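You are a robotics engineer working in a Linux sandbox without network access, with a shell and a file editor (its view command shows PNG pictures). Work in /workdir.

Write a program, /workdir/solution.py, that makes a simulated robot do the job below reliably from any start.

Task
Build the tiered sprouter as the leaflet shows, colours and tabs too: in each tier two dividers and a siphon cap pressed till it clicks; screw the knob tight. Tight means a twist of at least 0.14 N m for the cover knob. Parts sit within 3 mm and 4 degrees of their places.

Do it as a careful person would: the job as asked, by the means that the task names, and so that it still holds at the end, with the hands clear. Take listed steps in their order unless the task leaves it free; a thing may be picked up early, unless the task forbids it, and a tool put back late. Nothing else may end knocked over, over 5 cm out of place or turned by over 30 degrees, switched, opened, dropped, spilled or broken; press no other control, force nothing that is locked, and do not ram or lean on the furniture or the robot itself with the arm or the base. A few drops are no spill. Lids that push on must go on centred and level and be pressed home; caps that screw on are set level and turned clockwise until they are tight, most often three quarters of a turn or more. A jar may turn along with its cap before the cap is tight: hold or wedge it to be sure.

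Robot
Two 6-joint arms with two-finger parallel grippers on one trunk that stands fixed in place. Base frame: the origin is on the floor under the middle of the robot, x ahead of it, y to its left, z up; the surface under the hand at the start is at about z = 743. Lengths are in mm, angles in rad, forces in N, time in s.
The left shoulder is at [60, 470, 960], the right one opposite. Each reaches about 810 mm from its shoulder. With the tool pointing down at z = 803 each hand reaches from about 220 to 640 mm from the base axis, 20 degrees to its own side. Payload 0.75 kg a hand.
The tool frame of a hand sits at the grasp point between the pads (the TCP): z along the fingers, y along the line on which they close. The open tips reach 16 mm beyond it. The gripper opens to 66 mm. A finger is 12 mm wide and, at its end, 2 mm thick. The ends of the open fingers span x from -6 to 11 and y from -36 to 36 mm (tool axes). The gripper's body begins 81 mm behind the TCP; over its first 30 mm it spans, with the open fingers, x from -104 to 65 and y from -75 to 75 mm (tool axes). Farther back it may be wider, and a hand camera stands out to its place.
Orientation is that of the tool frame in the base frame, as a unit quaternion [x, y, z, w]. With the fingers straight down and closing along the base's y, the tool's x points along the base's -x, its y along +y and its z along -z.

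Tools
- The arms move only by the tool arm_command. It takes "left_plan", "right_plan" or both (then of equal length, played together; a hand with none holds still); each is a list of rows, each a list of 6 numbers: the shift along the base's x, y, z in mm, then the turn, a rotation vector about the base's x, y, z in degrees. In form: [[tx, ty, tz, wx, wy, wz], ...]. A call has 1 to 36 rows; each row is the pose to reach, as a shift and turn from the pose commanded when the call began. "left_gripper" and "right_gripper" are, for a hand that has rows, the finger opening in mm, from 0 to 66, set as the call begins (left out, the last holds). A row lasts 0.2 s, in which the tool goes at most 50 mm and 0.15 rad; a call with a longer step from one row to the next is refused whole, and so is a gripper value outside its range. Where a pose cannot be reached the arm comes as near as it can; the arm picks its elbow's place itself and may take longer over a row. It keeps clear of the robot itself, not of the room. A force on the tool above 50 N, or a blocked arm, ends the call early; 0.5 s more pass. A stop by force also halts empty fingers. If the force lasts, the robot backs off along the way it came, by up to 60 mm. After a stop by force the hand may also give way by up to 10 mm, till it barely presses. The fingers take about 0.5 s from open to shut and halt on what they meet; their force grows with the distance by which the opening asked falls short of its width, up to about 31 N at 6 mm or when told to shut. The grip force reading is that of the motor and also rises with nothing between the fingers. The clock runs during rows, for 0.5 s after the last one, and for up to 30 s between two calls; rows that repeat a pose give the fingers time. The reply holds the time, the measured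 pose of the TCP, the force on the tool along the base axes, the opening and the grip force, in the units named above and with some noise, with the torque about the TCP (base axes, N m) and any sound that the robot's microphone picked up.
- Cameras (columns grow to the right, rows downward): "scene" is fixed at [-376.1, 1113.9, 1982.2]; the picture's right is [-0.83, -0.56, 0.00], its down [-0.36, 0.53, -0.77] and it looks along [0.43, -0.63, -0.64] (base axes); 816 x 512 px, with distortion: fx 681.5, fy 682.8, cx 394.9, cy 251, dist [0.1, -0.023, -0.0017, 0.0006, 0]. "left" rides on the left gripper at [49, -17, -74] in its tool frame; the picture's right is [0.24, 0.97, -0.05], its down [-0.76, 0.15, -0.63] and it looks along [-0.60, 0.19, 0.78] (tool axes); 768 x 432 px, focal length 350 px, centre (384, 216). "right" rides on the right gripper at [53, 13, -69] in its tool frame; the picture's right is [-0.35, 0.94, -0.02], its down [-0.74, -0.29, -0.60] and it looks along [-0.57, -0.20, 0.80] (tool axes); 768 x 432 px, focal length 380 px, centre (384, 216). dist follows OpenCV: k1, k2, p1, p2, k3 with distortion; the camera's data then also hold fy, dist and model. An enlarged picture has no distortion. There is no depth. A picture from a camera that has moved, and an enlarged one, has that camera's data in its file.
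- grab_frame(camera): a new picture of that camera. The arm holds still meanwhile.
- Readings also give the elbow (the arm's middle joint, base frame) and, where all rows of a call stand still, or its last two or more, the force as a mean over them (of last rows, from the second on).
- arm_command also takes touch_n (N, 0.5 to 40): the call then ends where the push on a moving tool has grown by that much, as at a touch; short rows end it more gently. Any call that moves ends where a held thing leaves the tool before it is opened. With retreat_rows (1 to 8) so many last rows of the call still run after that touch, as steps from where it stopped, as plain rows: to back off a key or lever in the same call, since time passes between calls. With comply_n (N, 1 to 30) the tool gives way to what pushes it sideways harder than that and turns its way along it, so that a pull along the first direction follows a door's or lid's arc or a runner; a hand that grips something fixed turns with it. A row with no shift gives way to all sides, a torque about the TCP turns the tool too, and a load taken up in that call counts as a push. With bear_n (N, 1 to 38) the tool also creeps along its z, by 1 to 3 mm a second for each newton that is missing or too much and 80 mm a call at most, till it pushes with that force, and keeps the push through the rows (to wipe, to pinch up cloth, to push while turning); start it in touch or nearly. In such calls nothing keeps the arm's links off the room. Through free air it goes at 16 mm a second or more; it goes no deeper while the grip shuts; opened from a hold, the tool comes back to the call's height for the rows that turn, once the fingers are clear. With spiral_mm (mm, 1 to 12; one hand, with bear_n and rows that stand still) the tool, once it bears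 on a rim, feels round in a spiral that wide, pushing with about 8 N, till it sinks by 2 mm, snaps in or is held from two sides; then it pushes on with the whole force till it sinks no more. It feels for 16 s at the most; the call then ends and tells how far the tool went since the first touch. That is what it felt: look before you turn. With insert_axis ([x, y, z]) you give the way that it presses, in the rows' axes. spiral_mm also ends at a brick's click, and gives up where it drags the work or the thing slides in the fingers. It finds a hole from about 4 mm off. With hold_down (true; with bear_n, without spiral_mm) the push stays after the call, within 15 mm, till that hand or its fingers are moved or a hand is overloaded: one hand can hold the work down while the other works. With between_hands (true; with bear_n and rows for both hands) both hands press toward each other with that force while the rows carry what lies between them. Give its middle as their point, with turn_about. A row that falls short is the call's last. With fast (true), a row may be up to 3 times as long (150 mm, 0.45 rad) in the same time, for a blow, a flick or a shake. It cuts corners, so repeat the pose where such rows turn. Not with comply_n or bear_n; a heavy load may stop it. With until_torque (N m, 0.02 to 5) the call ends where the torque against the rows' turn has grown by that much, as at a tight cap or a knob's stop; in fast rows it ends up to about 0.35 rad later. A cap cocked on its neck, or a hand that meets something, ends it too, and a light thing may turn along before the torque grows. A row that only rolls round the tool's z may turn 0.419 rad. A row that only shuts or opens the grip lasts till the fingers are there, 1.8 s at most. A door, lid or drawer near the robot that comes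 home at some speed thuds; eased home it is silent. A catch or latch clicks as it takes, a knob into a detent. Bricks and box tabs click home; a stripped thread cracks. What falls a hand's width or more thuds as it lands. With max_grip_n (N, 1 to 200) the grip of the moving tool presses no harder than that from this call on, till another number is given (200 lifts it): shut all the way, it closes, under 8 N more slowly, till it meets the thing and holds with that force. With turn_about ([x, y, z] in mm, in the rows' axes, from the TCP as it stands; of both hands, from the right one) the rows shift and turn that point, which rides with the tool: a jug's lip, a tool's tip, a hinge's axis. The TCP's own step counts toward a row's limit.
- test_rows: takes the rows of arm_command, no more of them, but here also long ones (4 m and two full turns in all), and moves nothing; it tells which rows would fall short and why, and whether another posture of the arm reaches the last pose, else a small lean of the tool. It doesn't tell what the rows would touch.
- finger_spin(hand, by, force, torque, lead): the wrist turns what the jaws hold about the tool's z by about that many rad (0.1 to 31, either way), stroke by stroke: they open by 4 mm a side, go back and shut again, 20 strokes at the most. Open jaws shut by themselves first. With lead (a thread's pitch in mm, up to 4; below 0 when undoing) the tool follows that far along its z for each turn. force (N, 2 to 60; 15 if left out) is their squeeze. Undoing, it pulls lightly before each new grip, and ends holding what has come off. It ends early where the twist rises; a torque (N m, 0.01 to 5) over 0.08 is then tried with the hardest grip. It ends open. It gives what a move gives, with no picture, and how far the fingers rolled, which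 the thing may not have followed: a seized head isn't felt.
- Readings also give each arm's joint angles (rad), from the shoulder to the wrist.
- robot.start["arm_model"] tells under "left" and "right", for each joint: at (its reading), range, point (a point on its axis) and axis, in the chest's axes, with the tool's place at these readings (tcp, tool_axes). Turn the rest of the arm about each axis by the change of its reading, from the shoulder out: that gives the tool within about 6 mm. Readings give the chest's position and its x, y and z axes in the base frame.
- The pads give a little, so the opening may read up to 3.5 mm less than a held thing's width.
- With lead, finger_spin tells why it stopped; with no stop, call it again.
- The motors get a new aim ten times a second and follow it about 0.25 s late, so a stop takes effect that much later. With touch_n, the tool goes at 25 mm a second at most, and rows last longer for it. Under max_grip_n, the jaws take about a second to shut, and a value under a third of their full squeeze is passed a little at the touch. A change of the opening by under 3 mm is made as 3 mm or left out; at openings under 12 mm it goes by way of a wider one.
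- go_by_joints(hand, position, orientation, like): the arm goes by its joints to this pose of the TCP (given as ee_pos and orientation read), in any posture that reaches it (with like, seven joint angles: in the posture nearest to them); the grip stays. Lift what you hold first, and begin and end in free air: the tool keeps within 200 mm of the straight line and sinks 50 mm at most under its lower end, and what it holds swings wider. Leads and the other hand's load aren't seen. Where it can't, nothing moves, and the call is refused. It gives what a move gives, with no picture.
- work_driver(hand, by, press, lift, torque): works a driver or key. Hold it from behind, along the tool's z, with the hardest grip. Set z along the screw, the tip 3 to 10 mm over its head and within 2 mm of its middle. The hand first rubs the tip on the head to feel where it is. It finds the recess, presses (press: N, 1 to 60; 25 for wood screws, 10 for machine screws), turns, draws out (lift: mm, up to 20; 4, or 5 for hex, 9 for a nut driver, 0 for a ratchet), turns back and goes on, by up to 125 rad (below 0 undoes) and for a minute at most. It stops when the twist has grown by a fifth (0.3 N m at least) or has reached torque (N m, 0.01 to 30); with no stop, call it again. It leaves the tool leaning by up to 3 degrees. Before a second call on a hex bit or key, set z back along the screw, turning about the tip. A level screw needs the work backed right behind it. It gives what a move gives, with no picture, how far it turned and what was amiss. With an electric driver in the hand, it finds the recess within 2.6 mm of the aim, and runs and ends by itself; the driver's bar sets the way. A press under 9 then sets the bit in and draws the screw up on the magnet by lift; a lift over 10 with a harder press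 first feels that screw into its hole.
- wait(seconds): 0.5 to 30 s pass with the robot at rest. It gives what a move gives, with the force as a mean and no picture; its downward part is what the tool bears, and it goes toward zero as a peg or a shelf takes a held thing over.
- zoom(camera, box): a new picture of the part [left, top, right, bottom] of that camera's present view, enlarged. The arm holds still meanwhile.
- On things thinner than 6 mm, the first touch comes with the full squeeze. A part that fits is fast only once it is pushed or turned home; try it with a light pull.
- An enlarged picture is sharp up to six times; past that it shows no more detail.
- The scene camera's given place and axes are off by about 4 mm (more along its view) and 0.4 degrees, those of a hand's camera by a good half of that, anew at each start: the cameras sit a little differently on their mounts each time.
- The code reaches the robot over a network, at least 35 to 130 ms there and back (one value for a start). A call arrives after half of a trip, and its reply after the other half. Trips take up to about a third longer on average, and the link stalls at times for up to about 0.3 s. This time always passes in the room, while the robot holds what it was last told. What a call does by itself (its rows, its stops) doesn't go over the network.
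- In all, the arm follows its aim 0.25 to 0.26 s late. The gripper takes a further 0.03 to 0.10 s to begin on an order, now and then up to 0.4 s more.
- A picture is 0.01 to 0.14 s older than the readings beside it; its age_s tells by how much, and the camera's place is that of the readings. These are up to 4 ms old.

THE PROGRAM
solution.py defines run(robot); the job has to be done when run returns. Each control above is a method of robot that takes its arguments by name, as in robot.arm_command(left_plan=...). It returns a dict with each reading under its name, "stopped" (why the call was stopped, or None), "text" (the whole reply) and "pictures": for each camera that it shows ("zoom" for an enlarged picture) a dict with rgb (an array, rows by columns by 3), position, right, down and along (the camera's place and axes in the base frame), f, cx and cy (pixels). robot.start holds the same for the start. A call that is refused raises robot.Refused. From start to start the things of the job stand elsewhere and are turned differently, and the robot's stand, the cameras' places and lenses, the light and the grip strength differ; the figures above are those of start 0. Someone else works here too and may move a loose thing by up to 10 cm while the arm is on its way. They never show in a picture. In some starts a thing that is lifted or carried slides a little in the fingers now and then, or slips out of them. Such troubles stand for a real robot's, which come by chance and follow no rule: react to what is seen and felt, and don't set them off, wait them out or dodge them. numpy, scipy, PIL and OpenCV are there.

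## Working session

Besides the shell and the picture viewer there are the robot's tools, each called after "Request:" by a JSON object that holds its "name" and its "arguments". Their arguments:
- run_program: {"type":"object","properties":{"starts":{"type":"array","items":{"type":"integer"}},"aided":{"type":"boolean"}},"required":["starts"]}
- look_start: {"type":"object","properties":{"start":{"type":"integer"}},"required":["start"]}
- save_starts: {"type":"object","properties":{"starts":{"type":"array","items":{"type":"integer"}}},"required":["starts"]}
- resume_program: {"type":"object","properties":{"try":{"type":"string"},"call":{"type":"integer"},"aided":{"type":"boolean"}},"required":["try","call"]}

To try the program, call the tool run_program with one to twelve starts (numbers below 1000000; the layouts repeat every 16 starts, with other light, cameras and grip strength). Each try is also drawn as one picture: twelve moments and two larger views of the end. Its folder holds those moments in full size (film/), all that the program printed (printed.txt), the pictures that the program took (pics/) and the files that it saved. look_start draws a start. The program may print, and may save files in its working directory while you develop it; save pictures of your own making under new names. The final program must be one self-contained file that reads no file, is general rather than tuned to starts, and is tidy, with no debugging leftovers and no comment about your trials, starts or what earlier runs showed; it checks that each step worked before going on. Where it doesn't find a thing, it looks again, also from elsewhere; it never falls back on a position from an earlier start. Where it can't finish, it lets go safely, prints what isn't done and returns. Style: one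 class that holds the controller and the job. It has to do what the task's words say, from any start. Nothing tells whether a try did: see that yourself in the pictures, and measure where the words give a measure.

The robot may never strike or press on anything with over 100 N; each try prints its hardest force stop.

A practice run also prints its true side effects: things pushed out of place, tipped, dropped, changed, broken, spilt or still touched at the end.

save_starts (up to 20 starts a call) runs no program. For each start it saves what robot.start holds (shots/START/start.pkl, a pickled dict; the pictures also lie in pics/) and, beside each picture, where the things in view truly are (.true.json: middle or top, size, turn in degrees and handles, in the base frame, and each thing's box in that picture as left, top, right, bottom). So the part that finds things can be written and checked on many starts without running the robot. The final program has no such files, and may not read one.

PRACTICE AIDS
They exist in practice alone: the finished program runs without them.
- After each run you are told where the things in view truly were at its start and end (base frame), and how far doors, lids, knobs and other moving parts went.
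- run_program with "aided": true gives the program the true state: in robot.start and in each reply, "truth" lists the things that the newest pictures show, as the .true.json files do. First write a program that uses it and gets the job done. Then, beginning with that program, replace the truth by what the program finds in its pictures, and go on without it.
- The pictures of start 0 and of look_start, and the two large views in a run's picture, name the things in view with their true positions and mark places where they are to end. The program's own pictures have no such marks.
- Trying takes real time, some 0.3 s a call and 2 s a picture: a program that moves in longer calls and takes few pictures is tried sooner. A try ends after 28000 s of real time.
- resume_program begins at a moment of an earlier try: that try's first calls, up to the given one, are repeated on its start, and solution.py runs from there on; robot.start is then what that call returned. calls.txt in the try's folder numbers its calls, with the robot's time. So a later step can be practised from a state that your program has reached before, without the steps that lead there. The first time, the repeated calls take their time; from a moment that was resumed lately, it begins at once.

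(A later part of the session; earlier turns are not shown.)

```bash
cd /workdir && ls && wc -l dev/*.py && cat mk.sh && tail -60 runs/015_start0/log.txt
```

```text
dev
mk.sh
pics
runs
shots
solution.py
start0
tmp
    99 dev/dbg.py
   126 dev/fit0.py
    72 dev/kin.py
   440 dev/p1.py
   405 dev/p2.py
   219 dev/p3.py
   137 dev/p4.py
   223 dev/p5.py
    79 dev/p6.py
  1800 total
#!/bin/bash
# mk.sh final | mk.sh [main code] [resume snapshot]
cd /workdir
if [ "$1" = final ]; then cat dev/p[1-9].py > solution.py; else
cat dev/p[1-9].py dev/dbg.py > solution.py
python3 - "${1:-b.build()}" "$2" >> solution.py <<'P'
import sys,os
print('MAIN =',repr(sys.argv[1])); print('RESUME =',repr(os.path.abspath(sys.argv[2]) if sys.argv[2] else None))
P
cp solution.py tmp/sol.py
fi
python3 -c "import runpy; runpy.run_path('solution.py')"
  #[106] r cover: q 0.99 sc 0.70 sh 1.00 su 0 s 0.997~2 at [360. 252. 767.] err [ 1.9 -1.   0.3] yaw 0.2 tilt 0.1/0
  #[106] r green tier: q 0.88 sc 0.90 sh 0.66 su 1 s 0.997~2 at [491. 277. 771.] err [ 2.3 -1.8 -0.8] yaw 0.3 tilt 0.1/0
  #[106] r base: q 0.91 sc 0.83 sh 1.00 su 6 s 0.997~2 at [389.  47. 760.] err [ 3.5  3.3 -5.3] yaw 0.5 tilt 1.9/0
#106 t=231 cpu=61 inspect base
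#106 t=231 cpu=61 view_from left [388.71, 46.81, 759.66] 270 45 [-2.56, 0.58]
  #[108] l base: q 0.69 sc 0.69 sh 0.81 su 9 s 0.997~2 at [389.  46. 762.] err [ 2.8  1.9 -3.2] yaw 0.2 tilt 0.7/0
#108 t=237 cpu=61 view_from left [388.71, 46.81, 759.66] 270 45 [-1.66, 1.48]
  #[110] l base: q 0.68 sc 0.74 sh 0.82 su 6 s 0.997~2 at [389.  46. 762.] err [ 2.7  1.8 -3.3] yaw 0.3 tilt 0.4/0
#110 t=240 cpu=61 view_from left [388.71, 46.81, 759.66] 270 45 [-3.46, -0.32]
  #[112] l base: q 0.66 sc 0.70 sh 0.84 su 3 s 0.997~2 at [389.  46. 761.] err [ 2.8  1.9 -3.6] yaw 0.2 tilt 0.6/0
    mark base [0.0, 1.0] True
    plan base: left cost 0.4 tilts 1 0 w 5.5 goal [350.  40. 740.] lean 0 yaw 150 cpu 0.0
#112 t=244 cpu=61 pick .
  #[114] l base: q 0.93 sc 0.73 sh 0.34 su 6 s 0.997~2 at [389.  46. 762.] err [ 2.8  1.8 -2.8] yaw 0.0 tilt 0.5/0
    glide x3 off [-0.5 -0.7 -0.9] [-0.1 -0.2  0. ] F [-0.2  0.1  2. ] w 25.7
  #[118] l base: q 0.86 sc 0.67 sh 0.24 su 0 s 0.997~2 at [389.  46. 762.] err [ 2.8  2.2 -2.9] yaw 0.0 tilt 0.5/0
    glide x2 off [-0.1  0.4 -0.6] [ 0.4 -0.2 -0. ] F [ 3.5 -4.1 -2.3] w 25.7
    glide x1 off [-0.5 -0.   0.1] [ 0. -0. -0.] F [-1.3  2.1 -4.3] w 25.7
#123 t=260 cpu=61 lose base
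  #123 pick FAILED
#123 t=260 cpu=61 search ['base'] .
#123 t=260 cpu=61 view_from left [388.05, 45.69, 751.25] 330 68
  #[125] l orange tier: q 0.85 sc 0.91 sh 0.93 su 1 s 0.997~2 at [ 536. -191.  771.] err [ 2.2 -0.7 -1.4] yaw -0.0 tilt 0.4/0
  #[125] l yellow tier: q 0.88 sc 0.80 sh 0.86 su 4 s 0.997~2 at [ 378. -219.  771.] err [ 1.8 -0.2 -0.7] yaw -0.5 tilt 0.1/0
#125 t=262 cpu=63 view_from left [420.0, 10.0, 751.09] 330 68
  #[127] l orange tier: q 0.88 sc 0.92 sh 0.92 su 0 s 0.997~2 at [ 536. -191.  770.] err [ 2.2 -0.7 -1.5] yaw -0.0 tilt 0.4/0
#127 t=266 cpu=65 view_from right [330.0, -10.0, 751.12] 330 68
  #[129] r orange tier: q 0.84 sc 0.91 sh 0.88 su 3 s 0.997~2 at [ 536. -191.  770.] err [ 2.3 -0.7 -1.6] yaw -0.0 tilt 0.4/0
  #[129] r cover: q 0.99 sc 0.69 sh 1.00 su 0 s 0.997~2 at [360. 252. 767.] err [ 2.  -1.1 -0. ] yaw 0.2 tilt 0.1/0
  #[129] r green tier: q 0.85 sc 0.88 sh 0.67 su 0 s 0.997~2 at [491. 277. 771.] err [ 2.4 -1.9 -1.1] yaw 0.3 tilt 0.1/0
  #[129] r base: q 0.93 sc 0.84 sh 1.00 su 6 s 0.997~2 at [390.  47. 760.] err [ 3.5  2.7 -5.3] yaw 0.6 tilt 2.0/0
#129 t=270 cpu=68 inspect base
#129 t=270 cpu=68 view_from left [388.79, 46.24, 759.65] 270 45 [-2.56, 0.59]
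  #[131] l base: q 0.71 sc 0.69 sh 0.77 su 8 s 0.997~2 at [389.  46. 762.] err [ 2.9  1.6 -3.4] yaw 0.3 tilt 0.8/0
#131 t=276 cpu=68 view_from left [388.79, 46.24, 759.65] 270 45 [-1.66, 1.49]
  #[133] l base: q 0.67 sc 0.73 sh 0.81 su 4 s 0.997~2 at [389.  45. 762.] err [ 2.8  1.5 -3.5] yaw 0.3 tilt 0.4/0
#133 t=279 cpu=68 view_from left [388.79, 46.24, 759.65] 270 45 [-3.46, -0.31]
  #[135] l base: q 0.65 sc 0.71 sh 0.85 su 2 s 0.997~2 at [389.  46. 761.] err [ 2.9  1.5 -3.7] yaw 0.3 tilt 0.6/0
    mark base [0.0, 1.0] True
    plan base: left cost 0.4 tilts 1 0 w 5.5 goal [350.  40. 740.] lean 0 yaw 150 cpu 0.0
#135 t=283 cpu=69 pick .
  #[137] l base: q 0.92 sc 0.73 sh 0.34 su 5 s 0.997~2 at [389.  46. 762.] err [ 2.8  1.6 -3. ] yaw 0.1 tilt 0.5/0
    glide x1 off [ 0.7  0.3 -0.2] [ 0.2 -0.4  0.1] F [ 2.5 -1.9  1.9] w 25.7
  #[139] l base: q 0.87 sc 0.67 sh 0.24 su 0 s 0.997~2 at [389.  46. 762.] err [ 2.6  2.3 -3. ] yaw 0.1 tilt 0.5/0
    glide x1 off [ 0.3  0.5 -0.1] [ 0.6 -0.   0.1] F [ 0.2 -1.1  2.2] w 25.7
    glide x1 off [-1.  -0.1 -1.5] [0.3 0.5 0.1] F [-1.1  0.7 -4.1] w 25.7
#143 t=295 cpu=69 lose base
  #143 pick FAILED
Traceback (most recent call last):
  File "solution.py", line 1598, in run
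    try: exec(MAIN, {**globals(), "b": b})
         ~~~~^^^^^^^^^^^^^^^^^^^^^^^^^^^^^
  File "<string>", line 1, in <module>
  File "solution.py", line 1583, in g
    r = f(s, *a, **k)
  File "solution.py", line 1439, in place_base
    raise GiveUp('the base was not found')
<run_path>.GiveUp: the base was not found

END 143 294.7 cpu 68.882242146
```

```bash
cd /workdir && cat dev/p1.py
```

```text
"""Builds the tiered sprouter.

Wire models of the parts are fitted to the hand cameras' pictures. One Kalman filter holds the parts' poses, their
common size and the errors of both arms and cameras. One hand sets each part in while the other one watches from the
side. Lengths are in mm, angles in rad; poses are 4 x 4 matrices, and a part's origin is the middle of its underside.
"""
from types import SimpleNamespace as Record

import cv2
import numpy as np
from numpy import pi, radians
from numpy.linalg import inv, norm
from scipy.spatial import ConvexHull
from scipy.spatial.transform import Rotation

X, Y, Z = 0, 1, 2


# ---------------------------------------------------------------- geometry

def turn(axis, angle):
    """Rotations about a coordinate axis, one for each angle."""
    pose = np.zeros(np.shape(angle) + (4, 4))
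    i, j = (axis + 1) % 3, (axis + 2) % 3
    pose[..., axis, axis] = pose[..., 3, 3] = 1
    pose[..., i, i] = pose[..., j, j] = np.cos(angle)
    pose[..., j, i] = np.sin(angle)
    pose[..., i, j] = -pose[..., j, i]
    return pose


def shift(x=0., y=0., z=0.):
    """Translations, one for each set of coordinates."""
    pose = np.zeros(np.broadcast(x, y, z).shape + (4, 4)) + np.eye(4)
    pose[..., X, 3], pose[..., Y, 3], pose[..., Z, 3] = x, y, z
    return pose


def rigid(axes, position):
    u, _, vt = np.linalg.svd(axes)
    pose = shift(*position)
    pose[:3, :3] = u @ vt
    return pose


def product(*factors):
    """All products of one pose from each factor."""
    poses = np.eye(4)[None]
    for factor in factors:
        poses = (poses[:, None] @ np.reshape(factor, (-1, 4, 4))).reshape(-1, 4, 4)
    return poses


def nudged(pose, change):
    """The pose shifted by change[:3] and turned about its own origin by change[3:]."""
    moved = pose.copy()
    moved[:3, 3] += change[:3]
    moved[:3, :3] = cv2.Rodrigues(np.array(change[3:], float))[0] @ pose[:3, :3]
    return moved


def change_between(start, end):
    return np.r_[end[:3, 3] - start[:3, 3], Rotation.from_matrix(end[:3, :3] @ start[:3, :3].T).as_rotvec()]


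def apply(pose, points):
    points = np.asarray(points, float)
    offset = pose[..., None, :3, 3] if points.ndim > 1 else pose[..., :3, 3]
    return points @ np.swapaxes(pose[..., :3, :3], -1, -2) + offset


def unit(vectors):
    return vectors / np.maximum(norm(vectors, axis=-1, keepdims=True), 1e-9)


def ramp(value, zero, one):
    return np.clip((value - zero) / (one - zero), 0, 1)


def around(count):
    return np.arange(count) * 2 * pi / count


def lean(pose):
    """Angle between a pose's z axis and the upward direction."""
    return np.arccos(np.clip(pose[..., Z, Z], -1, 1))


def twists(axes, points):
    """Columns (velocity at the room's origin, spin) of unit turns about the given axes through the given points."""
    return np.vstack([np.cross(points, axes).T, axes.T])


def at_point(columns, point):
    """The same twists as columns (velocity at the point, spin)."""
    return np.vstack([columns[:3] + np.cross(columns[3:].T, point).T, columns[3:]])


# ---------------------------------------------------------------- arms

SHOULDERS = {'left': np.array([60., 470., 960.]), 'right': np.array([60., -470., 960.])}
UPPER_ARM, FOREARM, HAND = np.hypot(300, 59.55), 300., 199.7
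CROOK = np.arctan2(59.55, 300)
STRETCH = 598.
JOINT_AXES = (Z, Y, Y, X, Y, X)
LOWEST_JOINTS = np.array([-2., -1.6, .2, -1.7, .3, -2.95])
HIGHEST_JOINTS = np.array([2., 1.19, 3.05, 1.7, 2.13, 2.95])
STIFFNESS = 1e3 * np.array([43, 265, 227, 78, 37, 10])
OPEN = 66.
TIP = np.array([3.4, 0., 16.])
DOWN = turn(Y, pi)


def links(shoulder, joints):
    """Frames of the six joints and, last, of the tool."""
    q = np.moveaxis(joints, -1, 0)
    frames = [shift(*shoulder) @ turn(Z, q[0])]
    for step in (turn(Y, q[1] + CROOK), shift(z=UPPER_ARM) @ turn(Y, q[2] - CROOK - pi / 2),
                 shift(FOREARM) @ turn(X, q[3]), turn(Y, q[4]), turn(X, q[5]), turn(Y, pi / 2) @ shift(z=HAND)):
        frames.append(frames[-1] @ step)
    return frames


def joint_twists(frames):
    return twists(np.array([frame[:3, axis] for frame, axis in zip(frames, JOINT_AXES)]),
                  np.array([frame[:3, 3] for frame in frames[:6]]))


def tool_slopes(frames):
    """How each joint shifts and turns the tool."""
    return at_point(joint_twists(frames), frames[-1][:3, 3])


def levers(frames):
    """How far the hand's weight hangs out from each joint, as a share of the most."""
    hand = apply(frames[-1], (0, 0, -140))
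    arms = [frame[..., X, axis] * (frame[..., Y, 3] - hand[..., Y]) - frame[..., Y, axis] * (frame[..., X, 3] - hand[..., X])
            for frame, axis in zip(frames, JOINT_AXES)]
    return np.stack(arms, -1) / (600, 600, 300, 60, 60, 60)


def resting_lags(shoulder, joints):
    """Where each joint comes to rest against its command, having moved up and having moved down."""
    load = levers(links(shoulder, joints))
    return (1e-3 * ((-2.5, -8, -1.5, -2.5, -3.5, -3) + load * (0, 15, 0, 0, 0, 0)),
            1e-3 * ((2.5, 4, 8, 2.5, 4.5, 3) + load * (0, 48, 8, 0, 0, 0)))


def joints_for(shoulder, pose):
    """Joint angles for tool poses (as near as the arm's length allows), and the stretch that the poses ask for."""
    wrist = pose[..., :3, 3] - HAND * pose[..., :3, Z] - shoulder
    stretch = norm(wrist, axis=-1)
    span = np.clip(stretch, 20, STRETCH + 4)
    waist = np.arctan2(wrist[..., Y], wrist[..., X])
    slope = np.arctan2(norm(wrist[..., :2], axis=-1), wrist[..., Z])
    slope -= np.arccos((UPPER_ARM ** 2 + span ** 2 - FOREARM ** 2) / (2 * UPPER_ARM * span))
    bend = np.arccos((span ** 2 - UPPER_ARM ** 2 - FOREARM ** 2) / (2 * UPPER_ARM * FOREARM))
    rest = turn(Y, pi / 2 - slope - bend) @ turn(Z, -waist) @ pose @ turn(Y, -pi / 2)
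    return np.stack([waist, slope - CROOK, bend + CROOK, np.arctan2(rest[..., 1, 0], -rest[..., 2, 0]),
                     np.arccos(np.clip(rest[..., 0, 0], -1, 1)), np.arctan2(rest[..., 0, 1], rest[..., 0, 2])],
                    -1), stretch


def finger_section(depth, side):
    """Corners of a finger's cross-section at some depth from its tip, with the pad at y = 0."""
    wide = min(depth, 56)
    return [[x, side * y, TIP[Z] - depth] for x in (-1.6 - .4 * wide, 8.5 + .28 * wide)
            for y in (.08 * depth, 2.1 + .44 * wide)]


def hand_spheres(opening, camera):
    """Middles (in the tool frame) and radii of spheres that cover the fingers, the gripper's body and its cameras."""
    spheres = [[0, y, -94, 22] for y in (-60, -30, 0, 30, 60)]
    spheres += [[0, 0, -135, 36], [0, 0, -190, 42], [-78, 0, -130, 36], [*apply(camera, (0, 0, -9)), 15]]
    for side in (-1, 1):
        for depth in (0, 4, 8, 13, 19, 26, 34, 44, 56, 70):
            corners = np.array(finger_section(depth, side)) + (0, side * opening / 2, 0)
            spheres += [[*point, 0] for point in (*corners, (corners[1] + corners[3]) / 2)]
    return np.array(spheres)


# ---------------------------------------------------------------- the parts, at their nominal size

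def rounded(half_x, half_y, radius, z, x=0.):
    """Outline of a rectangle with round corners, anticlockwise from above."""
    return np.array([[x + sx * (half_x - radius) + radius * np.cos(a), sy * (half_y - radius) + radius * np.sin(a), z]
                     for k, (sx, sy) in enumerate([(1, 1), (-1, 1), (-1, -1), (1, -1)])
                     for a in np.linspace(0, pi / 2, 5) + k * pi / 2])


def circle(radius, z, x=0., count=40):
    return np.c_[x + radius * np.cos(around(count)), radius * np.sin(around(count)), np.full(count, z)]


def lathe(*profile, x=0., count=40):
    return np.vstack([circle(radius, z, x, count) for radius, z in profile])


def slab(half_x, half_y, radius, low, high, bevel, x=0.):
    """Corner points of a block with round corners and bevelled edges."""
    steps = [(bevel * (1 - np.cos(a)), bevel * (1 - np.sin(a))) for a in radians([0, 30, 60, 90])]
    return np.vstack([rounded(half_x - inset, half_y - inset, max(radius - inset, .01), z, x)
                      for inset, rise in steps for z in (low + rise, high - rise)])


def block(xs, ys, zs):
    return np.array([[x, y, z] for x in xs for y in ys for z in zs], float)


def tray(half_x, half_y, wall, low, floor, high):
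    """Floor and four walls as blocks."""
    xs, ys = (2 - half_x, half_x - 2), (2 - half_y, half_y - 2)
    return ([block(xs, ys, (low, floor))]
            + [block(xs, (side * half_y, side * (half_y - wall)), (low, high)) for side in (-1, 1)]
            + [block((side * half_x, side * (half_x - wall)), ys, (low, high)) for side in (-1, 1)])


def outline(points, tone=None, sure=True):
    """The silhouette of a convex body. Edges that are not sure may be missing in a good picture."""
    return Record(points=points, closed=True, convex=True, tone=tone, sure=sure)


def border(points, tone=None, sure=True, closed=True):
    """A line on a surface, with the tone (the part's own if left out) on its left-hand side."""
    return Record(points=np.array(points, float), closed=closed, convex=False, tone=tone, sure=sure)


def shape(name, edges, solids, margin=-.5, ridges=None, **traits):
    """A model: edges to look for, and convex solids that hide things (grown by the margin) and stand in the way."""
    faces = [np.unique(ConvexHull(points).equations.round(5), axis=0) for points in solids]
    corners = np.vstack(solids)
    return Record(name=name, edges=edges, solids=solids, margin=margin, ridges=ridges, planes=np.vstack(faces), corners=corners,
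                  starts=np.cumsum([0] + [len(planes) for planes in faces[:-1]]), height=corners[:, Z].max(),
                  radius=norm(corners - (0, 0, corners[:, Z].max() / 2), axis=1).max(), **traits)


def pinches(places, tilts):
    """Poses of the fingertips with their lowest point at the places, closing along their y and tilted about it."""
    tilts = radians(tilts)
    return product(places, shift(z=5 * abs(np.sin(tilts))) @ turn(Y, tilts), DOWN)


def finger(side):
    line = np.array([[15.5, 17.1, -19], [8.2, 2.2, 16.2], [8.7, 0, 16], [-1.5, 0, 16], [-13.8, 3.3, -19]]) * (1, side, 1)
    body = np.vstack([finger_section(depth, side) for depth in (0, 56, 75)])
    return shape(f'finger {side}', [border(line[::side], closed=False)], [body], margin=1.5)


def gripper_body(camera):
    spheres = [sphere for sphere in hand_spheres(0, camera) if sphere[3]]
    return shape('gripper', [], [sphere[:3] + block(*[(-sphere[3], sphere[3])] * 3) for sphere in spheres])


BOTH_WAYS = turn(Z, [0, pi])
UPRIGHT = np.eye(4)
TILTS = (-32, -24, -16, -8, 0, 8, 16, 24, 32)
STEM_X, SLOT_X = 50.1, 24.
LABEL = block(np.linspace(-23, 23, 9), (-59.6,), np.linspace(11, 29, 5))
TAB = block(np.linspace(80, 90, 4), np.linspace(-16, 16, 8), (35.5,))

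BASE = shape(
    'base',
    [border(rounded(77.6, 57.6, 5.6, 41.6)), border(rounded(73.4, 53.4, 3, 41.6)[::-1], sure=False),
     outline(slab(78, 58, 6, 0, 42, 1.5), sure=False)],
    tray(78, 58, 5, 0, 4, 42), ridges=tray(78, 58, 5, 42, 42, 42)[1:],
    stances=[UPRIGHT], twins=BOTH_WAYS, cell=2.5, yaws=around(90)[:45], pauses=(), across=5.5, gape=26.,
    grips=pinches(product(BOTH_WAYS, [shift(0, 55.3, 19), shift(75.3, 0, 19) @ turn(Z, pi / 2)], BOTH_WAYS), TILTS))
TIER = shape(
    'tier',
    [outline(slab(75, 55, 6, 6, 40, 1)), outline(slab(71.7, 51.7, 2, 0, 7.4, 1.5), sure=False),
     outline(slab(10, 20, 1.5, 31, 35, 1.5, 83), sure=False), border(circle(2, 22, STEM_X)[::-1], sure=False)],
    tray(75, 55, 2.4, 6, 8, 40) + [block((-71, 71), (-51, 51), (0, 8)), block((74, 93), (-20, 20), (31, 35))],
    stances=[UPRIGHT], twins=UPRIGHT[None], cell=3., yaws=around(72), pauses=(9,), across=2.4, gape=22.,
    grips=pinches(product([shift(0, 53.8, 19), shift(0, -53.8, 19), shift(-73.8, 0, 19) @ turn(Z, pi / 2)], BOTH_WAYS),
                  TILTS))
COVER = shape(
    'cover',
    [border(rounded(74.8, 54.8, 6, 10))]
    + [border(rounded(1, 30, .01, 10, x)[::-1], sure=False) for x in (-56, -48, -40, 40, 48, 56)],
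    [block((-73, 73), (-53, 53), (0, 10)), lathe((11, 9), (11, 21), count=12), lathe((3.5, 20), (3.5, 31), count=8)],
    ridges=tray(75, 55, 5, 10, 10, 10)[1:],
    stances=[UPRIGHT], twins=BOTH_WAYS, cell=2.5, yaws=around(90)[:45], pauses=(9,), across=22., gape=42.,
    grips=pinches(turn(Z, around(16)) @ shift(z=11.5), TILTS[1:-1]))
DIVIDER = shape(
    'divider',
    [border(rounded(2, 51.3, .01, 24)), outline(block((-2, 2), (-51.3, 51.3), (0, 24)), sure=False)],
    [block((-2, 2), (-51.3, 51.3), (0, 24))], ridges=[block((-2, 2), (-51.3, 51.3), (24,))],
    stances=[UPRIGHT], twins=BOTH_WAYS, cell=1.4, yaws=around(180)[:90], pauses=(35, 21), across=4., gape=17.,
    grips=pinches(product(shift(0, (-16, 0, 16), 10), turn(Z, [-pi / 2, pi / 2])), TILTS))
CAP = shape(
    'cap',
    [outline(lathe((8, 0), (8, 18), (6, 20))), border(circle(4, 0), 'light')],
    [lathe((8, 0), (8, 18), (6, 20), count=12)],
    stances=[UPRIGHT, shift(-10, 0, 8) @ turn(Y, pi / 2), shift(z=20) @ DOWN], twins=None, cell=.8, yaws=around(24),
    pauses=(15,), across=16., gape=30., grips=pinches(turn(Z, around(16)) @ shift(z=10), TILTS))
KNOB = shape(
    'knob',
    [outline(lathe((14.3, 3), (15, 4), (15, 17), (14.4, 18.4), (13, 19)))],
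    [lathe((14.3, 3), (15, 4), (15, 17), (13, 19), count=12), lathe((9, 0), (9, 4), count=8)],
    stances=[UPRIGHT, shift(-10, 0, 15) @ turn(Y, pi / 2), shift(z=19) @ DOWN], twins=None, cell=1., yaws=around(24),
    pauses=(13,), across=30., gape=48., grips=pinches(turn(Z, around(16)) @ shift(z=6), TILTS) @ shift(TIP[X]))
FINGERS = {side: finger(side) for side in (-1, 1)}


def depth_in(model, points):
    """How far points in the model's frame lie outside its solids (a lower bound; below zero inside)."""
    heights = points @ model.planes[:, :3].T + model.planes[:, 3]
    return np.maximum.reduceat(heights, model.starts, axis=-1).min(-1)


def hidden_by(model, points, eye):
    """Which points the model's solids hide from the eye; all in the model's frame."""
    normals, offsets = model.planes[:, :3], model.planes[:, 3] - model.margin
    near, far = points @ normals.T + offsets, eye @ normals.T + offsets
    crossing = near / (near - far + 1e-12)
    enters = np.maximum.reduceat(np.where(near > 0, np.where(far > 0, 2, crossing), 0), model.starts, axis=1)
    leaves = np.minimum.reduceat(np.where((near <= 0) & (far > 0), crossing, 1), model.starts, axis=1)
    return (enters < leaves).any(1)


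# ---------------------------------------------------------------- pictures

HUES = {'green': (105, 22, .3), 'yellow': (46, 12, .52), 'orange': (22, 11, .52), 'red': (-3, 15, .5),
        'dark green': (115, 50, .14)}


def tone_measures(rgb, tone):
    """For each pixel: how surely it has the tone (0 to 1), and a value that drops where the tone ends."""
    hue, saturation, value = np.moveaxis(cv2.cvtColor(np.ascontiguousarray(rgb, 'f4'), cv2.COLOR_RGB2HSV), -1, 0)
    if tone == 'white':
        return ramp(saturation, .42, .26) * ramp(value, 25, 50), .6 * np.log(value + 20) - saturation
    if tone == 'light':
        return np.ones_like(value), np.log(value + 10)
    if tone == 'black':
        return ramp(value, 75, 50), -np.log(value + 10)
    middle, width, least = HUES[tone]
    off = abs((hue - middle + 180) % 360 - 180)
    return (ramp(off, width + 3, width - 3) * ramp(saturation, least - .08, least + .08) * ramp(value, 12, 30),
            saturation * value / (value + 10) * ramp(off, width + 14, width - 6))


def colour_gains(pictures):
    """Gains for red, green and blue that make the nearly grey parts of the pictures grey."""
    colours = np.vstack([np.asarray(rgb, 'f4')[::6, ::6].reshape(-1, 3) for rgb in pictures])
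    colours, gains = colours[(colours.min(1) > 50) & (colours.max(1) < 240)], np.ones(3, 'f4')
    for _ in range(3):
        greys = colours[(colours * gains).min(1) > .8 * (colours * gains).max(1)]
        if len(greys) > 200:
            gains = np.median(greys.mean(1, keepdims=True) / greys, 0)
    return gains


def project(view, points):
    """Pixels and camera coordinates of points in the room."""
    local = apply(inv(view.pose), points)
    return view.centre + view.f * local[..., :2] / np.maximum(local[..., 2:], 1), local


def in_picture(view, pixels, margin=3):
    return ((pixels > margin) & (pixels < np.array(view.size) - 1 - margin)).all(-1)


def edge_points(model, eye, focal, spacing):
    """Points along the model's edges, so many pixels apart as seen from the eye: places, directions, edge numbers."""
    segments, numbers = [], []
    for number, edge in enumerate(model.edges):
        points = edge.points
        if edge.convex:
            ahead = unit(np.clip(eye, points.min(0), points.max(0)) - eye)
            right = unit(np.cross(ahead, (.3, .5, .81)))
            local = (points - eye) @ np.array([right, np.cross(ahead, right), ahead]).T
            flat = 1000 * local[:, :2] / np.maximum(local[:, 2:], .1)
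            points = points[cv2.convexHull(flat.astype('f4'), clockwise=True, returnPoints=False)[:, 0]]
        pairs = np.stack([points, np.roll(points, -1, 0)], 1)[:None if edge.closed else -1]
        segments.append(pairs)
        numbers += [number] * len(pairs)
    first, last = np.moveaxis(np.vstack(segments) - eye, 1, 0)
    lengths = norm(unit(first) - unit(last), axis=1) * focal + 1e-9
    ends = np.cumsum(lengths)
    along = np.arange(spacing / 2, ends[-1], np.clip(ends[-1] / 120, 1.5, spacing))
    i = np.searchsorted(ends, along)
    share = 1 - (ends[i] - along) / lengths[i]
    near, far = share * norm(first[i], axis=1), (1 - share) * norm(last[i], axis=1)
    steps = last[i] - first[i]
    return eye + first[i] + steps * (near / (near + far))[:, None], unit(steps), np.array(numbers)[i]


def edge_evidence(rgb, pixels, normals, tones, reach):
    """Along each outward normal, pixel by pixel: how much it looks like the end of the tone, and where exactly."""
    steps = np.arange(-reach - 6, reach + 7)
    profile = 0
    for aside in (-1.6, 0, 1.6):
        grid = (pixels + aside * normals[:, ::-1] * (1, -1))[:, None] + normals[:, None] * steps[:, None]
        profile += cv2.remap(rgb, grid.astype('f4'), None, cv2.INTER_LINEAR, borderMode=cv2.BORDER_REPLICATE) / 3

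    def at(values, offset):
        return values[:, 6 + offset:7 + offset + 2 * reach]

    slope = 2 * norm(np.gradient(profile, axis=1), axis=2)
    before, here, after = at(slope, -1), at(slope, 0), at(slope, 1)
    places = steps[6:-6] + np.clip((before - after) / (2 * np.minimum(before + after - 2 * here, -1e-3)), -.5, .5)
    sure, level = np.zeros((2,) + slope.shape)
    for tone in set(tones):
        sure[tones == tone], level[tones == tone] = tone_measures(profile[tones == tone], tone)
    drop = sum(weight * (at(level, -k) - at(level, k)) for k, weight in enumerate((.25, .25, .2, .1, .1, .1), 1))
    drop = np.clip(drop / np.clip(.8 * drop.max(1, keepdims=True), .12, .45), 0, 1)
    peaks = (here >= before) & (here > after)
    return peaks * here ** 2 / (here ** 2 + 50) * np.maximum(at(sure, -4), at(sure, -2)) * drop ** 2, places


def best_slide(evidence, normals, reach):
    """The shift in the picture that brings most points of an outline onto edges."""
    width = 2 * (reach // 10) + 3
    spread = cv2.blur(cv2.dilate(evidence.astype('f4'), np.ones((1, width))), (width, 1))
    slides = np.mgrid[-reach:reach + 1:2, -reach:reach + 1:2].reshape(2, -1).T
    slides = slides[norm(slides, axis=1) <= reach]
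    votes = spread[np.arange(len(normals)), np.rint(slides @ normals.T).astype(int) + reach].sum(1)
    return slides[np.argmax(votes * (1 - .2 * (slides ** 2).sum(1) / reach ** 2))]


def support(weights, normals):
    """The share of an outline that was found, weighing the direction in which least of it was found."""
    if len(weights) < 8:
        return 0.
    facing = (normals @ np.array([np.cos(around(16)[:8]), np.sin(around(16)[:8])])) ** 4
    return (weights.mean() + ((weights @ facing + weights.mean()) / (facing.sum(0) + 1)).min()) / 2


def fill_hull(image, points, value):
    hull = cv2.convexHull(np.rint(np.clip(points, -4000, 4000) * 8).astype('i4'))
    cv2.fillConvexPoly(image, hull, value, shift=3)


def from_above(view, image, low, high, cell, z):
    """The image as it would lie on the level z between two corners (x, y): rows run along x, columns along y."""
    x, y = np.meshgrid(np.arange(low[X], high[X], cell), np.arange(low[Y], high[Y], cell), indexing='ij')
    pixels = project(view, np.dstack([x, y, np.full_like(x, z)]))[0]
    return cv2.remap(image.astype('f4'), np.clip(pixels, -9, 9999).astype('f4'), None, cv2.INTER_LINEAR)
```

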